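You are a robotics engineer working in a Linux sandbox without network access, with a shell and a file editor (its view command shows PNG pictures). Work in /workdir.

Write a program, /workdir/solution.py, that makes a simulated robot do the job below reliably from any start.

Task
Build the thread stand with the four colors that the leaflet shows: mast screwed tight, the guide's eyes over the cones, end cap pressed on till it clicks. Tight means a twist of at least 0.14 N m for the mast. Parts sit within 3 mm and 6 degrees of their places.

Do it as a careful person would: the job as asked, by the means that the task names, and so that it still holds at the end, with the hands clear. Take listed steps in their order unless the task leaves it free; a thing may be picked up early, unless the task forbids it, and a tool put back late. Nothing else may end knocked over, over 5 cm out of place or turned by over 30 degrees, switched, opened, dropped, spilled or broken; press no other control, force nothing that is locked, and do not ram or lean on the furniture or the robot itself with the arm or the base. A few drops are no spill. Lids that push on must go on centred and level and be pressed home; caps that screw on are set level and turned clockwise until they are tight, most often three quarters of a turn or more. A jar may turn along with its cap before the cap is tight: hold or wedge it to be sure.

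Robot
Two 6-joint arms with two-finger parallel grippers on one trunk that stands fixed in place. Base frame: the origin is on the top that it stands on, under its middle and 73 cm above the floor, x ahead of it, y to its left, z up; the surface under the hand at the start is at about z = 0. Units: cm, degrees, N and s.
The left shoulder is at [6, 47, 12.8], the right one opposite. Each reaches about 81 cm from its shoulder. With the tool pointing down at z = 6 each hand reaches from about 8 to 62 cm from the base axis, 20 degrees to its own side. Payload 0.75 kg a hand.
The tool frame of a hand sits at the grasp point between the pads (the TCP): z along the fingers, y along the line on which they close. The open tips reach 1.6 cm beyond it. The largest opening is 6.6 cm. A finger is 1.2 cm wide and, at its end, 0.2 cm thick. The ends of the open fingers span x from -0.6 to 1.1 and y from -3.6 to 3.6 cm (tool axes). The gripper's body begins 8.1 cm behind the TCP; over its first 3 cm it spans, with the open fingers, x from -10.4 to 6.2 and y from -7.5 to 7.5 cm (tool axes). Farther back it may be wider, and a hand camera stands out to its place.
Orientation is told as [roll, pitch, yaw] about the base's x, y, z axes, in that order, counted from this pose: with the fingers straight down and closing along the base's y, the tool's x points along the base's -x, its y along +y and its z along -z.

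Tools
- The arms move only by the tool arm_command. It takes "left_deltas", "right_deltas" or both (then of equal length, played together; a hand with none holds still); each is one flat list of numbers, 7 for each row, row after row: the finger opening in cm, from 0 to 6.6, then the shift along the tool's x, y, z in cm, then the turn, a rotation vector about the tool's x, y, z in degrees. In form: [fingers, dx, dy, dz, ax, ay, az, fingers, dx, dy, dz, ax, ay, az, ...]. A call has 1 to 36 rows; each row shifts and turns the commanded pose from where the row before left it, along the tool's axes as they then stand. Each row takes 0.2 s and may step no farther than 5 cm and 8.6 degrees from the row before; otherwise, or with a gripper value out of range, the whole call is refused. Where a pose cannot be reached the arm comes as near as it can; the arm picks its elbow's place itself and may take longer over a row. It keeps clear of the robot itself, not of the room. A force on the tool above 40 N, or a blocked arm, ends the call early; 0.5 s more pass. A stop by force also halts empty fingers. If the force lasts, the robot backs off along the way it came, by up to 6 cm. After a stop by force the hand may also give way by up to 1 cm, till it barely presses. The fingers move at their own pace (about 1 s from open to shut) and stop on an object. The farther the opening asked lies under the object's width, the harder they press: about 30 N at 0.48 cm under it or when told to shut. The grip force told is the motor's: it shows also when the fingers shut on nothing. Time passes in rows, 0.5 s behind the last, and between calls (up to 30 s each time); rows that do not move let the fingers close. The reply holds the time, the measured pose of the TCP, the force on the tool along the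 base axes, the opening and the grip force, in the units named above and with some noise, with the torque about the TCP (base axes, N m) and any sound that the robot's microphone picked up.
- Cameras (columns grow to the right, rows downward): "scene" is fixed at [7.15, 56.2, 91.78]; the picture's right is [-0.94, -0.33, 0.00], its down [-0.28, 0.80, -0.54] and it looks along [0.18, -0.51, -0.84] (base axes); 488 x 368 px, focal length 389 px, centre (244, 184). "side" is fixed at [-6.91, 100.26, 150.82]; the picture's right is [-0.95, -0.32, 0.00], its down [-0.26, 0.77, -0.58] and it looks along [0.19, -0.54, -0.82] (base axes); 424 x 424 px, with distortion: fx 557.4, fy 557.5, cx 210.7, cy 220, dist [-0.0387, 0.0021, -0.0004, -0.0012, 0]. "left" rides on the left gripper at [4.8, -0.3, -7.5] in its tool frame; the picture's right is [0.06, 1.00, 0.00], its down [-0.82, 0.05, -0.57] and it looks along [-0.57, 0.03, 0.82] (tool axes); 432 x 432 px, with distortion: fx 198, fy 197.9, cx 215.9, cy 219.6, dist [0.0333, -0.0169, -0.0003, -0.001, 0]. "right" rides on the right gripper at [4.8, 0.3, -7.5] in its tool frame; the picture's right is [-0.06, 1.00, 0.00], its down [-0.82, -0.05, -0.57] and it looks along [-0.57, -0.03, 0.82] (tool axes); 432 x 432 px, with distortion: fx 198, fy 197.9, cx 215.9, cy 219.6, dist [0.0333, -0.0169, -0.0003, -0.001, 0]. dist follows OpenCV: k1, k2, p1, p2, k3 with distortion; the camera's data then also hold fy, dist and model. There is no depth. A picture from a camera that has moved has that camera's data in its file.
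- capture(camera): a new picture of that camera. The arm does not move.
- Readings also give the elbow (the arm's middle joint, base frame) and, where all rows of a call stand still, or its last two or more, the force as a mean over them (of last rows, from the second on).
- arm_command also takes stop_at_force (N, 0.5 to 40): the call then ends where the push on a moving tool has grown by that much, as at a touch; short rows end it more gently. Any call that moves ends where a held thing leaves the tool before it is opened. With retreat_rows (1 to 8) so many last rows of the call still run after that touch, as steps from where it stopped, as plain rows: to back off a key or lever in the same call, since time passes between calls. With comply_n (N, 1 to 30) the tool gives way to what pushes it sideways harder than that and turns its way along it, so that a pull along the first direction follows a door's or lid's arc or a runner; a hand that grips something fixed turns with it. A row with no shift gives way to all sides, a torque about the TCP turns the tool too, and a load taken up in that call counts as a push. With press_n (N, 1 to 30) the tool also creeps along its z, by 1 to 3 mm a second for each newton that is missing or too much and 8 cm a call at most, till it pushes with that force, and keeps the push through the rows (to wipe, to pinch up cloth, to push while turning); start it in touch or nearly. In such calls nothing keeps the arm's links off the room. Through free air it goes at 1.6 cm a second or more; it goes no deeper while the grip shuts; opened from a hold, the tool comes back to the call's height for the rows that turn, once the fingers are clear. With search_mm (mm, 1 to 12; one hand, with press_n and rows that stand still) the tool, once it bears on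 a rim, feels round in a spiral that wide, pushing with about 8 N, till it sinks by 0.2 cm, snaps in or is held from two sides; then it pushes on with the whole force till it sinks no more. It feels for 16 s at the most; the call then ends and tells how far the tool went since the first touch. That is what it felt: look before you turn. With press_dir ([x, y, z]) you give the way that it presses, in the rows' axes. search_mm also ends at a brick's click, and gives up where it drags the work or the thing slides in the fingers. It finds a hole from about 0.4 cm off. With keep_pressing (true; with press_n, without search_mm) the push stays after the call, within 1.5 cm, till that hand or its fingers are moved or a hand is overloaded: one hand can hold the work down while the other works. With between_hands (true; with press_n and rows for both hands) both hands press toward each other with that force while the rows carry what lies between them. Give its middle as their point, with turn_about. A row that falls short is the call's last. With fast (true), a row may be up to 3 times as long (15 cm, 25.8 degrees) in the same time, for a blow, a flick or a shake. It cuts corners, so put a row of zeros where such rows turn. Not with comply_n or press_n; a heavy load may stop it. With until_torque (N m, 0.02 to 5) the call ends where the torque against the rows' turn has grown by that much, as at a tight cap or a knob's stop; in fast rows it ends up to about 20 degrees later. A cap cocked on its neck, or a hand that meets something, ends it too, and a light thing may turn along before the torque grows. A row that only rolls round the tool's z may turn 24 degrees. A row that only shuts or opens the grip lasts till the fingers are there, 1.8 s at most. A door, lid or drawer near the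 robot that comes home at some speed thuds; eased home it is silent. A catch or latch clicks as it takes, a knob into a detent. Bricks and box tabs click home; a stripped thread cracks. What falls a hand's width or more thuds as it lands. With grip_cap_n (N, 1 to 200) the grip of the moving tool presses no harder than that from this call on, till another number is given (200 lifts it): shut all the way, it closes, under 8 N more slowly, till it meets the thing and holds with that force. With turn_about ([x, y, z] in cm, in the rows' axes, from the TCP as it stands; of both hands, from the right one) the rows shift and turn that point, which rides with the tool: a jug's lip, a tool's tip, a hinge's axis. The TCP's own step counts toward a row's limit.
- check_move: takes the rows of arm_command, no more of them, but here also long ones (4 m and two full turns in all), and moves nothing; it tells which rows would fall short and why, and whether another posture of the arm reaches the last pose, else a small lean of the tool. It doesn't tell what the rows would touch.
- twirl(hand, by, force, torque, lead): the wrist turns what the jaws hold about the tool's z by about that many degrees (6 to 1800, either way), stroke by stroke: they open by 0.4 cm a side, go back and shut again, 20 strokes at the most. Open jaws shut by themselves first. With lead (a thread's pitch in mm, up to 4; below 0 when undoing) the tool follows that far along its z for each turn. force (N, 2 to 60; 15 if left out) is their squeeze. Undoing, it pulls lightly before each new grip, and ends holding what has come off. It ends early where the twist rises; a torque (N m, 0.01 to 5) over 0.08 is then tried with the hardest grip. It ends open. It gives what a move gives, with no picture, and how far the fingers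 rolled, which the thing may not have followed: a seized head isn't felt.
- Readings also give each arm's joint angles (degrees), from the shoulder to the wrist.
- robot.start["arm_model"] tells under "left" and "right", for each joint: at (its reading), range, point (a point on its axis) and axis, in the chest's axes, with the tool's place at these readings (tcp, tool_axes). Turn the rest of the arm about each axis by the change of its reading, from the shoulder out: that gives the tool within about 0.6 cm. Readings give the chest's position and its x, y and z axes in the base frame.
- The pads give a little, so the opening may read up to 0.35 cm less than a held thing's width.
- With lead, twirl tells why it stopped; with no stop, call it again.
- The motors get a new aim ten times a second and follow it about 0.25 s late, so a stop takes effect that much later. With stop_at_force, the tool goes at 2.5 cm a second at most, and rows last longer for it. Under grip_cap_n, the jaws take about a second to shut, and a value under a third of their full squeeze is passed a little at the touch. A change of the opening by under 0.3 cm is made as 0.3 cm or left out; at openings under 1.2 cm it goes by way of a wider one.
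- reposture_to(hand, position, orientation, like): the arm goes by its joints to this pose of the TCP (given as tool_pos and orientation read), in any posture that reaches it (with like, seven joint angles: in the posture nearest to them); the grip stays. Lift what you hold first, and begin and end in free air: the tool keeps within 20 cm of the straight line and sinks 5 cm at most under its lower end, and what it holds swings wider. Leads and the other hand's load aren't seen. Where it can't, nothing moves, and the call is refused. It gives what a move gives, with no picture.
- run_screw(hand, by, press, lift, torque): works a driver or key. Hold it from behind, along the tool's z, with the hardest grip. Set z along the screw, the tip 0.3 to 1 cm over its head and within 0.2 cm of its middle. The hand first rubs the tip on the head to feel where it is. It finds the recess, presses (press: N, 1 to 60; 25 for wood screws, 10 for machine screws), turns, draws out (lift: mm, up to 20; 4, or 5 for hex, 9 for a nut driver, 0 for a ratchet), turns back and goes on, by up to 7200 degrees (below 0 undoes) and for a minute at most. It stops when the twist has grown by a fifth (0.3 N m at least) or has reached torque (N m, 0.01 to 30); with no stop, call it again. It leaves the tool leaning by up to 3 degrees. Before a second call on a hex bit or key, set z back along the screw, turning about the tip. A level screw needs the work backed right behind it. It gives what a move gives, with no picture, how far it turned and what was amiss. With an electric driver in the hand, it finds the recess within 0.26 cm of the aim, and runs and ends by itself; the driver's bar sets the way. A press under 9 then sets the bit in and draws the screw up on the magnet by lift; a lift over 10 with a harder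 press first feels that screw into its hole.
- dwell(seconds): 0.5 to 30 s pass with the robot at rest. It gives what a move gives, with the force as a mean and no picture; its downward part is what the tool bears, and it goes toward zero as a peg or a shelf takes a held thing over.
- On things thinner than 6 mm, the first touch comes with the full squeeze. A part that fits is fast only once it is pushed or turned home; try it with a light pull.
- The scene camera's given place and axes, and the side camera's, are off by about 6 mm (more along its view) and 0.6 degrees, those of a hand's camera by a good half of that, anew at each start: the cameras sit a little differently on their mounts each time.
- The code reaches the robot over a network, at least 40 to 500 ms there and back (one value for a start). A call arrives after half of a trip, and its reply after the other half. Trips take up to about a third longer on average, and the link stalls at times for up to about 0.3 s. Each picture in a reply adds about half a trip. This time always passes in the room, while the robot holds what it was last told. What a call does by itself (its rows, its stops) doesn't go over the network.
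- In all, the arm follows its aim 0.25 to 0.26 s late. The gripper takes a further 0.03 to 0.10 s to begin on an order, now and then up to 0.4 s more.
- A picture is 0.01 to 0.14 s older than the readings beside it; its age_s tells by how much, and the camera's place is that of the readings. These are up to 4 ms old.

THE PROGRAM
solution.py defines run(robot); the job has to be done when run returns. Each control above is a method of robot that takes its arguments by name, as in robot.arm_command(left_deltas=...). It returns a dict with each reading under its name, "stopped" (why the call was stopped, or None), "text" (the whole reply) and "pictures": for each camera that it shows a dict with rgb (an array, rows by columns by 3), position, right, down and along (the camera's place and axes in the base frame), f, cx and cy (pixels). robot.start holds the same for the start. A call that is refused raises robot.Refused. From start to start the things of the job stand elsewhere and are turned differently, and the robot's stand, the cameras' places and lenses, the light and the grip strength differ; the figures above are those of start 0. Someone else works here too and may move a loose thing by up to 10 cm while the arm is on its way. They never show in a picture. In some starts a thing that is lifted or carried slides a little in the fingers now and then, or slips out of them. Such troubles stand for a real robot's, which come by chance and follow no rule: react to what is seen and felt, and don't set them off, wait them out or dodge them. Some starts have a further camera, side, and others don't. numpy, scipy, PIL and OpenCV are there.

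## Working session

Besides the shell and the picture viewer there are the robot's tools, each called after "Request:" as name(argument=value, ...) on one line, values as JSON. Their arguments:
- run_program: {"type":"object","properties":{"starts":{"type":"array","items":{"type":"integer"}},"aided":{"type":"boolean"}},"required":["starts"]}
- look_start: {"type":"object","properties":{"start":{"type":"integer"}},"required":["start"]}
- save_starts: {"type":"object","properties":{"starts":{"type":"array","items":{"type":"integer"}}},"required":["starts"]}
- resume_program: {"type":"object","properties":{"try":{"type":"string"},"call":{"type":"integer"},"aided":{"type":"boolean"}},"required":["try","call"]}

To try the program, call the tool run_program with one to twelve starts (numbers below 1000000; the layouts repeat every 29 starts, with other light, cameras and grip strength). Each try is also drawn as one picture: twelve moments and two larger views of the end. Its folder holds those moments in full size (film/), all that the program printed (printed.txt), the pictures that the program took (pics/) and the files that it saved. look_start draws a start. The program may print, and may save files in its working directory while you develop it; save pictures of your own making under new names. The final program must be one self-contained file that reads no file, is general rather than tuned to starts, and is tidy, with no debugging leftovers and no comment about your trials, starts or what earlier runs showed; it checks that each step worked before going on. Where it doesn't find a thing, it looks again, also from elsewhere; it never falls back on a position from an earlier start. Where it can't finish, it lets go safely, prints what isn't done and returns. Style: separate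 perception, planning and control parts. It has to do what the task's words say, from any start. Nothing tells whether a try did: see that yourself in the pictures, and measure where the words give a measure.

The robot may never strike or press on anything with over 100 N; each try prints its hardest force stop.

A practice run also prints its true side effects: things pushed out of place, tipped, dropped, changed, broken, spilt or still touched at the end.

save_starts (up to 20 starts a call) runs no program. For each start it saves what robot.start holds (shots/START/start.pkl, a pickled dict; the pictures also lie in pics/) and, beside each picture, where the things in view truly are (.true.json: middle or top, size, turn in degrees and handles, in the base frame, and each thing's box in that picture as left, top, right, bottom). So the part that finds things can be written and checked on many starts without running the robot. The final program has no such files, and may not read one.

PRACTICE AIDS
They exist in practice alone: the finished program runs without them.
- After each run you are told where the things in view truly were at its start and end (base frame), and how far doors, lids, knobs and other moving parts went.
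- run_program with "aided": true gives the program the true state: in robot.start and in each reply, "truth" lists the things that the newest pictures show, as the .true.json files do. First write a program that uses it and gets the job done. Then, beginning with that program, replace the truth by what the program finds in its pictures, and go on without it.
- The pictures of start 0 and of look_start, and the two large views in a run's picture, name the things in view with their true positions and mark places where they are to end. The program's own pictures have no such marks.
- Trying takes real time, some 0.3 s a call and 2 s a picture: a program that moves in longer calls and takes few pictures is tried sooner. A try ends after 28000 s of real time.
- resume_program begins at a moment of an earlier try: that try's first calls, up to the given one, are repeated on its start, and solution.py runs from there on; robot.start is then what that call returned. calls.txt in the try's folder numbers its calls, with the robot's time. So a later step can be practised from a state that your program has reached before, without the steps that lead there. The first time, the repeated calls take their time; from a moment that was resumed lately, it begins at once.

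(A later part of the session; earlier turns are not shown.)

```bash
cd /workdir && cat src/65_plan.py src/70_control.py
```

```text
# ======================================================================================
# Planning: steps, holds and relays
# ======================================================================================
LIFT = 4.0
HOVER = 1.6


class Hold:
    """The tool's pose on a part, the part's width between the pads, and how little it is liked."""

    def __init__(self, pose, width, cost=0.0):
        self.pose, self.width = pose, width
        self.lean = angle_between(pose.axis, -UP)
        self.cost = cost + (self.lean / 15) ** 2
        self.wide, self.loose = min(width + 2.1, FULL_OPENING), min(width + 1.4, FULL_OPENING)


def held(load, width):
    """The hold that the hand has on its load."""
    pose = load.pose.inverse()
    return Hold(flat_pose(0, 0, 0, 90 - heading(pose.R[:, 1])) @ pose if load.shape.spins else pose, width)


def round_holds(height, width, leans, back=0.0, cost=0.0):
    return [Hold(tool_pose(UP * height, 0, lean) @ Pose((0, 0, -back)), width, cost) for lean in leans]


def guide_holds(y, width, cost=0.0):
    """Holds across the guide's stem or hub, as low as the finger tips allow. The camera should look
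    at it steeply and from the hub's side, or else the bar hides much."""
    holds = []
    for yaw, lean in itertools.product((90, -90), np.radians(range(-40, 41, 10))):
        pose = tool_pose((0, y, 0.25 + 1.6 * np.cos(lean) + 0.65 * abs(np.sin(lean))), yaw, np.degrees(lean))
        flatness = max(0, np.degrees(lean) - 10) / 12
        holds.append(Hold(pose.shifted(pose.axis * [0, -0.6, 0]), width, cost + flatness ** 2 + (1 + flatness) * (yaw == 90)))
    return holds


class Handling:
    """How a sort of part is held and fitted. It meets its pin `entry` above its seat and goes on if it is
    within `play` of it, in a hold that leans by `lean` at most. Set down tipped by up to `slack`, it rights
    itself. `relay` is the cost of setting it down on its way."""

    def __init__(self, holds, entry, play, lean, slack, relay=6.0):
        self.holds, self.entry, self.play, self.lean, self.slack, self.relay = holds, entry, play, lean, slack, relay


HANDLING = {
    HOLDER: Handling(round_holds(2.4, 3.8, (0, 10, 20, 30, 40), 0.2) + round_holds(2.0, 3.9, (-60, 60)), 6.2, 0.18, 43, 22),
    MAST: Handling(round_holds(19.6, 2.5, (0, 8, 15, 22, 30)), 0.86, 0.11, 36, 0, relay=40.0),
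    GUIDE: Handling(guide_holds(-2.9, 1.2) + guide_holds(0.0, 2.6, 3.0), 2.55, 0.14, 50, 0),
    CAP: Handling(round_holds(1.0, 2.1, (0, 10, 20, 30), 1.05) + round_holds(1.0, 2.1, (-55, 55), 1.05), 1.15, 0.16, 38, 22),
    **{cone: Handling(round_holds(7.2, 4.4, (0, 10, 20, 30, 40, 48)) + round_holds(6.5, 4.4, (-52, -44, 44, 52), cost=1.0),
                      5.75, 0.5, 58, 8) for cone in CONES.values()},
}
# The low edge of the shut finger tips on the cap's dome; the fingers astride the guide's bar, near an end.
DOME_HOLDS = [Hold(tool_pose(UP * CAP_HEIGHT, yaw, lean) @ Pose((-0.65 * np.sign(lean), 0, -1.6)), 0.0)
              for yaw in range(0, 360, 20) for lean in (0, 10, 20, 30)]
BAR_HOLDS = [Hold(tool_pose((x, -4.9, 1.2), yaw, lean), 1.0)
             for x in (-8.5, 8.5) for yaw in (0, 180) for lean in range(-30, 31, 15)]


class Search:
    """Where a pin may really be, as offsets from where it is seen, after each miss."""
    OFFSETS = block(np.linspace(-0.8, 0.8, 41), np.linspace(-0.8, 0.8, 41), (0,))

    def __init__(self, play):
        self.play, self.odds = play, (1 + np.sum(self.OFFSETS ** 2, 1) / (1.5 * play) ** 2) ** -2

    def missed(self, offset):
        self.odds *= 1 - 0.7 * np.exp(-np.sum((self.OFFSETS - offset)[:, :2] ** 2, 1) / self.play ** 2)

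    def likeliest(self):
        return self.OFFSETS[ndimage.gaussian_filter(self.odds.reshape(41, 41), 2.5).argmax()]


class Step:
    """Fitting one part: its seat on the base, and the part that it goes onto."""

    def __init__(self, shape, on_support, support=BASE, support_seat=(0, 0, 0)):
        self.shape, self.on_support, self.support = shape, on_support, support
        self.seat, self.handling = Pose(on_support + support_seat), HANDLING[shape]

    def stations(self, base):
        """Poses of the part on its pin, from the seat upward."""
        return [base @ self.seat.raised(height) for height in np.arange(0, self.handling.entry, 1.0)]

    def accepts(self, base, pose):
        """Whether a part at this pose sits on the seat."""
        at = (base @ self.seat).inverse() @ pose
        wobble = 0.06 * self.seat.p[2]
        return (np.hypot(*at.p[:2]) < 0.45 + wobble and -0.9 < at.p[2] < (0.8 if self.shape is CAP else 0.45)
                and at.tilt < (4 if self.shape is MAST else 9) and (self.shape.spins or abs(at.yaw) < 2.5))


def assembly_steps(colours):
    """The leaflet's steps in their order. The mast's seat is the start of its thread."""
    mast = BOSS + UP * MAST_SEATED
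    return ([Step(HOLDER, pin + UP * 0.1) for pin in PINS]
            + [Step(CONES[colour], pin + UP * 0.55) for colour, pin in zip(colours, PINS)]
            + [Step(MAST, BOSS + UP * MAST_STARTED), Step(GUIDE, UP * COLLAR[1], MAST, mast),
               Step(CAP, UP * HUB_HEIGHT, GUIDE, mast + UP * COLLAR[1])])


def look_alikes(shape, pose, count=24):
    """The poses in which a part looks just as in this one."""
    if not shape.spins:
        return [pose]
    plain = Pose(pose.p, rot(UP * heading(pose.axis)) @ rot([0, pose.tilt, 0]))
    return [plain @ flat_pose(0, 0, 0, 360 * k / count) for k in range(count)]


def cheapest(options):
    return min(options, key=lambda option: option[0], default=(np.inf,))


class Planner:
    """Finds the easiest way to bring a part to its seat: straight there, or by way of a free spot,
    where it changes hands or holds."""

    def __init__(self, room, arms, step):
        self.room, self.arms, self.step, self.shape = room, arms, step, step.shape
        self.seat = room.one(BASE).pose @ step.seat
        self.candidates = [part for part in room.all(self.shape) if not part.seat]
        self.lone = self.candidates[0] if len(self.candidates) == 1 else None
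        self.space = functools.cache(lambda arm, opening, ignore: Space(room, arm, opening, ignore=ignore))
        self.fitting, self.from_spot = functools.cache(self._fitting), functools.cache(self._from_spot)

    def lift(self, pose):
        """The shift that frees a part, also from its pin."""
        on_pin = np.hypot(*self.seat.local(pose.p)[:2]) < 2 and self.seat.local(pose.p)[2] > -1
        return self.seat.axis * (self.step.handling.entry + HOVER) if on_pin else UP * LIFT

    def taking(self, arm, hold, pose, part, count=24, limit=np.inf):
        """(cost, tool pose) for picking a part up."""
        tools = [alike @ hold.pose for alike in look_alikes(self.shape, pose, count)]
        options = [((pose.tilt > 45) * (angle_between(tool.axis, -UP) / 25) ** 2, tool)
                   for tool in tools if abs(tool.R[2, 1]) < 0.4 and tool.axis[2] < -0.6]
        return self.space(arm, hold.wide, part).best(options, self.lift(pose), limit)

    def _fitting(self, arm, hold):
        """(cost, tool pose) for putting a held part on its seat."""
        if hold.lean > self.step.handling.lean:
            return np.inf, None
        options = [(hold.cost, alike @ hold.pose) for alike in look_alikes(self.shape, self.seat)]
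        return self.space(arm, hold.loose, self.lone).best(options, self.seat.axis * (self.step.handling.entry + HOVER))

    def setting(self, arm, hold, spot, limit):
        """(cost, tool pose) for setting a held part down on a spot, tipped if the hold leans far."""
        tipped = min(self.step.handling.slack, max(0, hold.lean - 36)) * np.sign(hold.pose.axis[0])
        pose = Pose(R=rot([0, tipped, 0]))
        tips = (pose @ hold.pose)(finger_shape(round(hold.loose, 1)).corners)
        tool = pose.raised(-min(pose(self.shape.corners)[:, 2].min(), tips[:, 2].min() - 0.1)) @ hold.pose
        options = [(hold.cost / 4, alike @ tool) for alike in look_alikes(self.shape, spot, 12)]
        return self.space(arm, hold.loose, self.lone).best(options, UP * LIFT, limit)

    def spots(self):
        """Poses on the board, or on the table before it, with room all round; the nearest to the seat first."""
        board, obstacles = self.room.board, self.space(self.arms[0], FULL_OPENING, self.lone).obstacles
        found, yaws = [], [0] if self.shape.spins else range(0, 360, 30)
        for x, y, yaw in itertools.product((-21, -18, -9, -6, -3, 0, 3, 6, 9), range(-36, 37, 4), yaws):
            pose = board @ flat_pose(x, y, 0, yaw)
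            outline = pose(self.shape.corners[::3] * [1, 1, 0])[:, None] + ring(1.5, 0.0, count=4)
            ground = ground_height(board, outline)
            pose.p[2] = ground.max()
            if np.ptp(ground) == 0 and outline[..., 0].min() > 9 and self.shape.distance(pose.local(obstacles)) > 2.0:
                found.append(pose)
        return sorted(found, key=lambda pose: flat_distance(pose.p, self.seat.p))

    def finishes(self):
        """The arms and holds that can fit the part, the best first: (cost, arm, hold)."""
        options = [(self.fitting(arm, hold)[0], arm, hold) for arm in self.arms for hold in self.step.handling.holds]
        return sorted((option for option in options if option[0] < np.inf), key=lambda option: option[0])

    def _from_spot(self, spot):
        best = self.finishes[0][0] + 12
        for cost, arm, hold in self.finishes:
            if cost < best:
                best = min(best, cost + self.taking(arm, hold, spot, self.lone, 12, best - cost)[0])
        return best if best < self.finishes[0][0] + 12 else np.inf

    def relaying(self, arm, hold, limit):
        """(cost, tool pose) for setting a held part down so that it gets to its seat from there."""
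        best = (np.inf, None)
        floor = self.step.handling.relay + self.finishes[0][0] if self.finishes else np.inf
        for spot in self.spots if floor < limit else ():
            bound = min(limit, best[0] - 0.5) - floor
            cost, tool = self.setting(arm, hold, spot, bound) if bound > 0 else (np.inf, None)
            if tool:
                best = cheapest([best, (cost + self.step.handling.relay + self.from_spot(spot), tool)])
        return best

    def destination(self, arm, hold):
        """Where to take a held part: (tool pose, whether that is its seat)."""
        cost, tool = self.fitting(arm, hold)
        relay = self.relaying(arm, hold, cost - 1)
        if min(cost, relay[0]) == np.inf:
            return self.aside(arm, hold), False
        return (relay[1], False) if relay[0] < cost - 1 else (tool, True)

    def aside(self, arm, hold):
        """A tool pose that sets a held part down on any free spot."""
        for spot in self.spots:
            tool = self.setting(arm, hold, spot, np.inf)[1]
            if tool:
                return tool
        raise Trouble(f"there is no room to set the {self.shape.name} down")

    def grasp(self):
        """Which part to pick up and how: (part, arm, hold, tool pose)."""
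        takes = [(*self.taking(arm, hold, part.pose, part), part, arm, hold)
                 for part in self.candidates for arm in self.arms for hold in self.step.handling.holds]
        takes = sorted((take for take in takes if take[1]), key=lambda take: take[0] + take[4].cost / 4)
        best = cheapest((cost + self.fitting(arm, hold)[0], part, arm, hold, tool) for cost, tool, part, arm, hold in takes)
        tried = set()
        for cost, tool, part, arm, hold in takes:
            if (arm, hold) not in tried:
                tried.add((arm, hold))
                best = cheapest([best, (cost + self.relaying(arm, hold, best[0] - cost - 0.5)[0], part, arm, hold, tool)])
        if best[0] == np.inf:
            raise Trouble(f"there is no {self.shape.name} that can be brought to its seat")
        return best[1:]


def thread_axis(base, mast):
    """The frame that the mast turns in, from where its collar is seen, half way down the thread."""
    collar = base.local(mast(UP * np.mean(COLLAR)))
    return base @ Pose((*collar[:2], BOSS[2] + (MAST_STARTED + MAST_SEATED) / 2))


def strokes(space, axis, hold):
    """The clockwise turns, in steps of 10 degrees, that a hand can make round the mast: lists of tool poses."""
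    runs, last = [[]], None
    for angle in range(0, 720, 10):
        tool = axis @ flat_pose(0, 0, 0, -angle) @ hold
        q = space.posture(tool)
        if q is None or q[2] < 27 or abs(q[3]) > 50 or abs(q[5]) > 160:
            runs, q = runs + [[]], None
        elif last is not None and np.abs(q - last).max() > 30:
            runs.append([tool])
        else:
            runs[-1].append(tool)
        last = q
    return runs


def stroke(space, axis, hold):
    return max(strokes(space, axis, hold), key=len)


def screwing_plan(room, arms, mast):
    """The arm and the hold that turn the mast best: (arm, hold)."""
    options = []
    for arm, hold in itertools.product(arms, round_holds(19.6, 2.5, (0, 4, 8, 12, 16, 22, 30))):
        space = Space(room, arm, hold.wide, ignore=mast)
        tools = stroke(space, mast.pose, hold.pose)
        if len(tools) > 5 and space.backed(tools[len(tools) // 2]):
            worst = max(strain(space.posture(tool) * [1, 1, 1, 1, 1, 0]) for tool in tools)
            options.append((40 / len(tools) + hold.lean / 5 + worst, arm, hold))
    if not options:
        raise Trouble("no hand can turn the mast")
    return cheapest(options)[1:]


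def touching_plan(room, arms, part, holds):
    """The arm and the hold, of these, in which a fitted part is best reached: (arm, hold)."""
    spaces = [Space(room, arm, holds[0].wide, ignore=part) for arm in arms]
    best = cheapest((space.best([(hold.cost, part.pose @ hold.pose)], UP)[0], space.arm, hold)
                    for space in spaces for hold in holds)
    if best[0] == np.inf:
        raise Trouble(f"no hand can reach the {part.shape.name}")
    return best[1:]


def side_views(space, point):
    """Up to three tool poses from which the hand's camera sees a point from close by and from different sides."""
    outward, found = heading(point - space.arm.chain.shoulder), []
    for side in (-70, 0, 70):
        tools = [tool_pose(point, outward + side + turn, lean) @ Pose((-1, 0, -back))
                 for turn in (-20, 0, 20) for lean in (10, 25, 40) for back in (8, 12)]
        options = [(strain(q) + abs(tool.tilt - 155) / 15 + np.linalg.norm(tool.p - point) / 4, tool)
                   for tool in tools for q in [space.posture(tool)] if q is not None and space.gap(q) > 2.5]
        found += cheapest(options)[1:]
    return found


def peeks(space, view, part):
    """Shifts of the hand after which a part shows well past the fingers and their load, and a held
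    mast's socket shows against a plain patch of the base; the best first."""
    def cost(shift):
        points, _ = contour(view, [part.pose(piece) - shift for piece in part.shape.pieces], in_front)
        return np.linalg.norm(shift) - min(len(points), 42) / 3

    def free(shift):
        ways = [space.posture(view.tool.shifted(shift * share)) for share in (0.5, 1.0)]
        return not shift.any() or all(q is not None and space.gap(q) > 0.8 for q in ways)

    in_front = blockers(view, [])
    if space.load.shape is MAST:
        shifts = sorted((PLAIN_PATCHES - backdrop(view, view.tool @ space.load.pose, part.pose)) @ part.pose.R.T, key=cost)
        shifts += [shift + 0.7 * part.pose.R[:, 1] for shift in shifts] + [np.zeros(3)]
    else:
        reaches = (2.0, 4.0) if cost(np.zeros(3)) <= -14 else (1.5, 3.0, 4.5, 6.0, 8.0)
        shifts = sorted(np.vstack([np.zeros(3)] + [ring(reach, 0.0, count=int(3 * reach)) for reach in reaches]), key=cost)
    return itertools.islice(filter(free, shifts), 5)
# ======================================================================================
# Control: moving soft arms accurately
# ======================================================================================
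class Arm:
    """One arm. Its joints trail their commands by a sag and by a play that follows the last move."""
    SAG = np.array([0.0, -0.88, -0.45, 0.0, 0.0, 0.0])
    PLAY = np.array([0.16, 0.75, 0.38, 0.17, 0.17, 0.16])
    FINE = np.array([0.0, 0.3, 0.3, 1.0, 1.0, 0.0])  # how fit each joint is for small steps
    STIFFNESS = np.array([43.0, 265.0, 227.0, 10.4, 37.0, 10.4])  # N m a radian

    def __init__(self, hand, calibration):
        self.hand, self.calibration, self.chain = hand, calibration, calibration.chains[hand]
        self.way, self.aim = np.zeros(6), None
        self.grip, self.load, self.width = FULL_OPENING, None, None

    def note(self, reply):
        turn = Rotation.from_euler("xyz", reply[self.hand + "_orientation"], degrees=True).as_matrix()
        self.read = Pose(reply[self.hand + "_tool_pos"], turn @ TOOL_DOWN)
        self.opening = reply[self.hand + "_opening"]
        self.force = np.array(reply[self.hand + "_contact_force"])
        self.torque = np.array(reply[self.hand + "_torque"])
        joints, finer = np.array(reply[self.hand + "_joint angles"])[Chain.JOINTS], self.chain.inverse(self.read)
        self.read_q = finer if finer is not None and np.abs(finer - joints).max() < 2 else joints

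    def resume(self):
        """Takes the command to be where a free arm's would be."""
        self.aim = self.read_q + self.SAG + self.way * self.PLAY

    @property
    def q(self):
        return self.read_q + self.calibration.offsets(self.hand, self.read_q)

    @property
    def pose(self):
        return self.place(self.q)[0]

    def place(self, q):
        """The true tool pose and a point on each joint's axis, for true joint angles."""
        tool, _, joints = self.chain.forward(q)
        return tool.shifted(self.calibration.shift(self.hand)), joints

    def solve(self, pose):
        return self.chain.inverse(pose.shifted(-self.calibration.shift(self.hand)))

    def line(self, start, goal):
        """Postures along a straight line between two tool poses."""
        count = int(max(np.linalg.norm(goal.p - start.p), np.linalg.norm(rotvec(start.R.T @ goal.R)) / 4) / 1.5) + 2
        path = [self.solve(start.toward(goal, share)) for share in np.linspace(0, 1, count)]
        if any(q is None for q in path):
            raise Trouble("a place is out of reach")

    def steer(self, q, point):
        """The joints' steps for each cm that a point of the tool is to go along x, y and z."""
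        tool, axes, joints = self.chain.forward(q)
        return self.FINE[:, None] * np.linalg.pinv(Chain.jacobian(axes, joints, tool(point))[3:] * self.FINE)

    def bend(self, q, force):
        """How far the joints' command must lie beyond a posture for the tool to push with a force."""
        tool, axes, joints = self.chain.forward(q)
        return np.degrees(cross(axes, tool.p - joints) @ force / 100 / self.STIFFNESS)

    def cloud(self):
        tool, joints = self.place(self.q)
        links = np.vstack([np.linspace(joints[1], joints[2], 12), np.linspace(joints[2], joints[4], 12)])
        hand = np.vstack([HAND_BODY.cloud[::5], finger_shape(round(self.opening, 1)).cloud[::3]])
        return np.vstack([tool(hand)] + [links + 4 * side for side in np.vstack([np.eye(3), -np.eye(3)])])

    def paced(self, path, speed):
        """The path cut into rows of at most `speed` cm, with a gentle start and end."""
        poses = [self.chain.forward(q)[0] for q in path]
        length = np.r_[0, np.cumsum([max(np.linalg.norm(b.p - a.p), 0.55 * np.linalg.norm(rotvec(a.R.T @ b.R)), 1e-6)
                                     for a, b in zip(poses, poses[1:])])]
        steps = next(s for s in (np.minimum(np.minimum(np.arange(1, n + 1), np.arange(n, 0, -1) - 0.4) / 2.5, 1)
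                                 for n in itertools.count(1)) if speed * s.sum() >= length[-1])
        at = np.cumsum(steps) / steps.sum() * length[-1]
        return np.stack([np.interp(at, length, path[:, j]) for j in range(6)], 1)

    def rows(self, postures):
        """The rows that take the arm through these true postures."""
        rows, last, pose = [], self.q, self.chain.forward(self.aim)[0]
        for q in postures:
            moves = np.abs(q - last) > 0.15 * self.PLAY
            self.way, last = np.where(moves, np.sign(q - last), self.way), np.where(moves, q, last)
            offsets = self.calibration.offsets(self.hand, q - self.calibration.offsets(self.hand, q))
            self.aim = q - offsets + self.SAG + self.way * self.PLAY
            goal = self.chain.forward(self.aim)[0]
            count = int(max(np.linalg.norm(goal.p - pose.p) / 4.9, np.linalg.norm(rotvec(pose.R.T @ goal.R)) / 8.5)) + 1
            for k in range(count):
                step = pose.toward(goal, k / count).inverse() @ pose.toward(goal, (k + 1) / count)
                rows.append([self.grip, *step.p, *rotvec(step.R)])
            pose = goal
        return rows

    def still(self, count=1):
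        return [[self.grip, 0, 0, 0, 0, 0, 0]] * count


class Hands:
    """Both arms and their cameras."""

    def __init__(self, robot):
        self.robot = robot
        self.calibration = Calibration({hand: Chain(robot.start, hand) for hand in ("left", "right")})
        self.arms = self.left, self.right = [Arm(hand, self.calibration) for hand in ("left", "right")]
        self.gains = {hand: np.ones(3) for hand in ("left", "right")}
        self.heard = ""
        self.note(robot.start)
        for arm in self.arms:
            arm.resume()

    def other(self, arm):
        return self.right if arm is self.left else self.left

    def note(self, reply):
        self.heard += str(reply.get("heard") or "")
        for arm in self.arms:
            arm.note(reply)
        return reply

    def send(self, rows, **options):
        """Plays rows for one or both arms; tells whether they ended at the torque asked for."""
        count = max(len(own) for own in rows.values())
        rows = {arm: own + arm.still(count - len(own)) for arm, own in rows.items()}
        for first in range(0, count, 36):
            deltas = {arm.hand + "_deltas": [float(v) for row in own[first:first + 36] for v in row]
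                      for arm, own in rows.items()}
            stopped = self.note(self.robot.arm_command(**deltas, **options))["stopped"]
            if stopped:
                for arm in rows:
                    arm.way, arm.aim = np.zeros(6), arm.read_q.copy()
                if "until_torque" in options and "torque" in stopped:
                    return True
                raise Trouble(stopped)
        return False

    def follow(self, paths, speed=3.5, free=True, **options):
        """Moves arms along paths of true postures. `free` tells that nothing is in the way."""
        stopped = self.send({arm: arm.rows(arm.paced(path, speed)) for arm, path in paths.items()}, **options)
        if free and not stopped:
            for arm in paths:
                arm.resume()
        return stopped

    def set_grip(self, arm, opening, **options):
        arm.grip = float(np.clip(opening, 0, FULL_OPENING))
        self.send({arm: arm.still(2)}, **options)

    def relax(self, arm):
        """Takes out of the command whatever pushes on the work, so that nothing springs on release."""
        arm.way = np.zeros(6)
        self.send({arm: arm.rows([arm.q]) + arm.still()})

    def nudge(self, arm, shift, point):
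        """A small step of a point of the tool. It goes most of the way sideways, so as not to overshoot."""
        q, arm.way = arm.q, arm.way * (arm.FINE > 0)
        self.follow({arm: np.array([q, q + arm.steer(q, point) @ (shift * [0.8, 0.8, 1.0])])})

    def picture(self, arm):
        picture = self.robot.capture(camera=arm.hand)["pictures"][arm.hand]
        view = View(picture, arm.hand, arm.read_q, arm.read, arm.opening)
        self.gains[arm.hand] = view.balance(self.gains[arm.hand])
        return view

    def look(self, arm):
        view = self.picture(arm)
        self.calibration.add(view)
        return view
```

```bash
cd /workdir/dev && python3 t61.py 039_start119:54,55,56 034_start23:97,107 033_start25:72; cd ..; grep -v " n1 " runs/039_start119/note.txt | grep -B8 -A8 "load v55" | cut -c1-190; grep -v "^  #" runs/034_start23/note.txt | grep -B4 -A5 "load v97" | cut -c1-160;  grep -v "^  #" runs/033_start25/note.txt | grep -B4 -A5 "load v72" | cut -c1-160
```

```text
PICK cone holder left lean 20 p[43.9  31.75  0.93] t0.0/-15 y0.0 q [ 13.  14. 113.  25.  46. -78.]
  #148 219.4s  l n18 [42.74, 34.22, 10.17] [-5.3, -21.4, -68.1] F[7.1, -1.4, 0.6] T[0.06, 0.18, -0.1] g5.88/0 
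 travelled left [0.11 0.03 0.6 ]
 refit cone holder v54 1 p[43.89 31.72  0.91] t0.0/121 y0.0 moved [-0.02 -0.03 -0.02] 0.80/90 
  #150 221.4s  l n5 [43.15, 32.29, 4.03] [-6.2, -20.7, -67.2] F[1.2, 0.3, 3.7] T[0.03, 0.17, -0.11] g5.88/0 
 settled 0 [-0.11  0.09  0.11]
  #151 222.9s  l n2 [43.15, 32.26, 3.98] [-6.1, -20.7, -67.3] F[1.6, 0.5, 6.1] T[0.07, 0.29, -0.11] g3.59/25 
  #152 224.7s  l n6 [43.14, 32.35, 8.15] [-5.8, -20.7, -67.6] F[0.9, -0.4, -4.1] T[-0.05, -0.24, 0.11] g3.38/0 
 load v55 slid [ 2.78 -0.44  3.34] turned [-2.2   4.06 -1.13] 0.98/149 WIDE  g3.38
INSERT left q [78. 42. 55. -6. 60. 20.]
  #154 228.1s  l n20 [43.17, 32.31, 8.42] [-5.8, -20.7, -67.4] F[-1.7, 0.8, 0.4] T[-0.04, 0.13, 0.01] g0.00/19 stopped in row 1 (left hand): the held thing left the tool; the commanded pose 
TEXT stopped in row 1 (left hand): the held thing left the tool; the commanded pose is now the measured one
TROUBLE stopped in row 1 (left hand): the held thing left the tool; the commanded pose is now the measured one ['insert', 'outer', 'travel', 'follow', 'send']
  #156 230.1s  l n2 [43.19, 32.35, 8.47] [-5.6, -20.7, -67.5] F[0.4, -0.6, -4.1] T[-0.05, -0.09, 0.04] g0.00/20 
  #157 231.4s  l n2 [43.23, 32.24, 8.61] [-5.6, -21.0, -67.4] F[-0.8, 0.3, -2.9] T[-0.02, -0.09, 0.04] g2.00/0 
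SURVEY 0
  #158 235.4s  l n16 [23.5, 36.64, 33.69] [-1.5, 2.0, -15.6] F[3.5, -1.7, 4.0] T[-0.15, -0.14, -0.02] g2.00/0 
 refit mast v95 1 p[14.56 17.22  2.89] t4.4/-176 y71.5 moved [-0.15 -0.42  0.11] 0.87/86 
FEEL True off [-0.09  0.03] h [ 0.72  0.45  0.24  0.18  0.   -0.18 -0.38 -0.68] side [0.16 0.01 0.14 0.03 0.05 0.1  0.09 0.1 ] Fz 3.5
 load v96 slid [-2.07  0.03 -0.2 ] turned [-0.9  46.81 -0.38] 0.83/84 WIDE  g1.08
LOWER False [-0.04 -1.61  4.78] F [-1.7  0.2  3.5]
 load v97 slid [ 0.1  -0.01 -0.26] turned [0.04 1.95 0.02] 0.78/77   g1.08
 refit base v97 1 p[18.28 16.33  0.35] t0.0/-123 y71.1 moved [-0.03 -0.03 -0.  ] 0.88/90 
 refit mast v97 1 p[14.54 17.19  2.89] t4.4/-176 y71.4 moved [0. 0. 0.] 0.19/26 0.47/63 FAILED
 load v98 slid [ 0.02  0.06 -0.03] turned [-0.87 -0.01 -0.43] 0.80/75   g1.08
 refit base v98 1 p[18.31 16.39  0.35] t0.0/-120 y71.1 moved [0.03 0.06 0.  ] 0.85/75 
 refit mast v98 1 p[14.54 17.22  3.09] t4.3/-177 y71.9 moved [-0.02 -0.03  0.2 ] 0.86/160 
 settled 1 [ 0.02 -0.07  0.1 ]
 load v71 slid [-0.05  0.04 -0.04] turned [-0.18 -1.93  0.13] 0.94/224   g1.11
PUTDOWN right p[ 34.48 -41.66   2.82] t177.4/-96 y-89.9
 travelled right [0.29 0.02 0.44]
 load v72 slid [-0.49  0.01  1.41] turned [  0.51 -12.1    0.17] 0.81/236 WIDE  g1.11
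 refit thread guide v73 1 p[ 34.53 -38.78   0.93] t1.0/-95 y0.1 moved [ 0.03 -0.8   0.03] 0.17/60 0.89/317 
PICK thread guide right lean 20 p[ 34.53 -38.78   0.93] t1.0/-95 y0.1 q [ -4.   2. 132.  28.  51.  67.]
 travelled right [ 0.15 -0.06 -0.19]
 refit thread guide v74 1 p[ 34.5  -38.81   0.92] t0.0/113 y0.0 moved [-0.03 -0.03 -0.01] 0.94/302 
 settled 1 [-0.    0.01  0.07]
```

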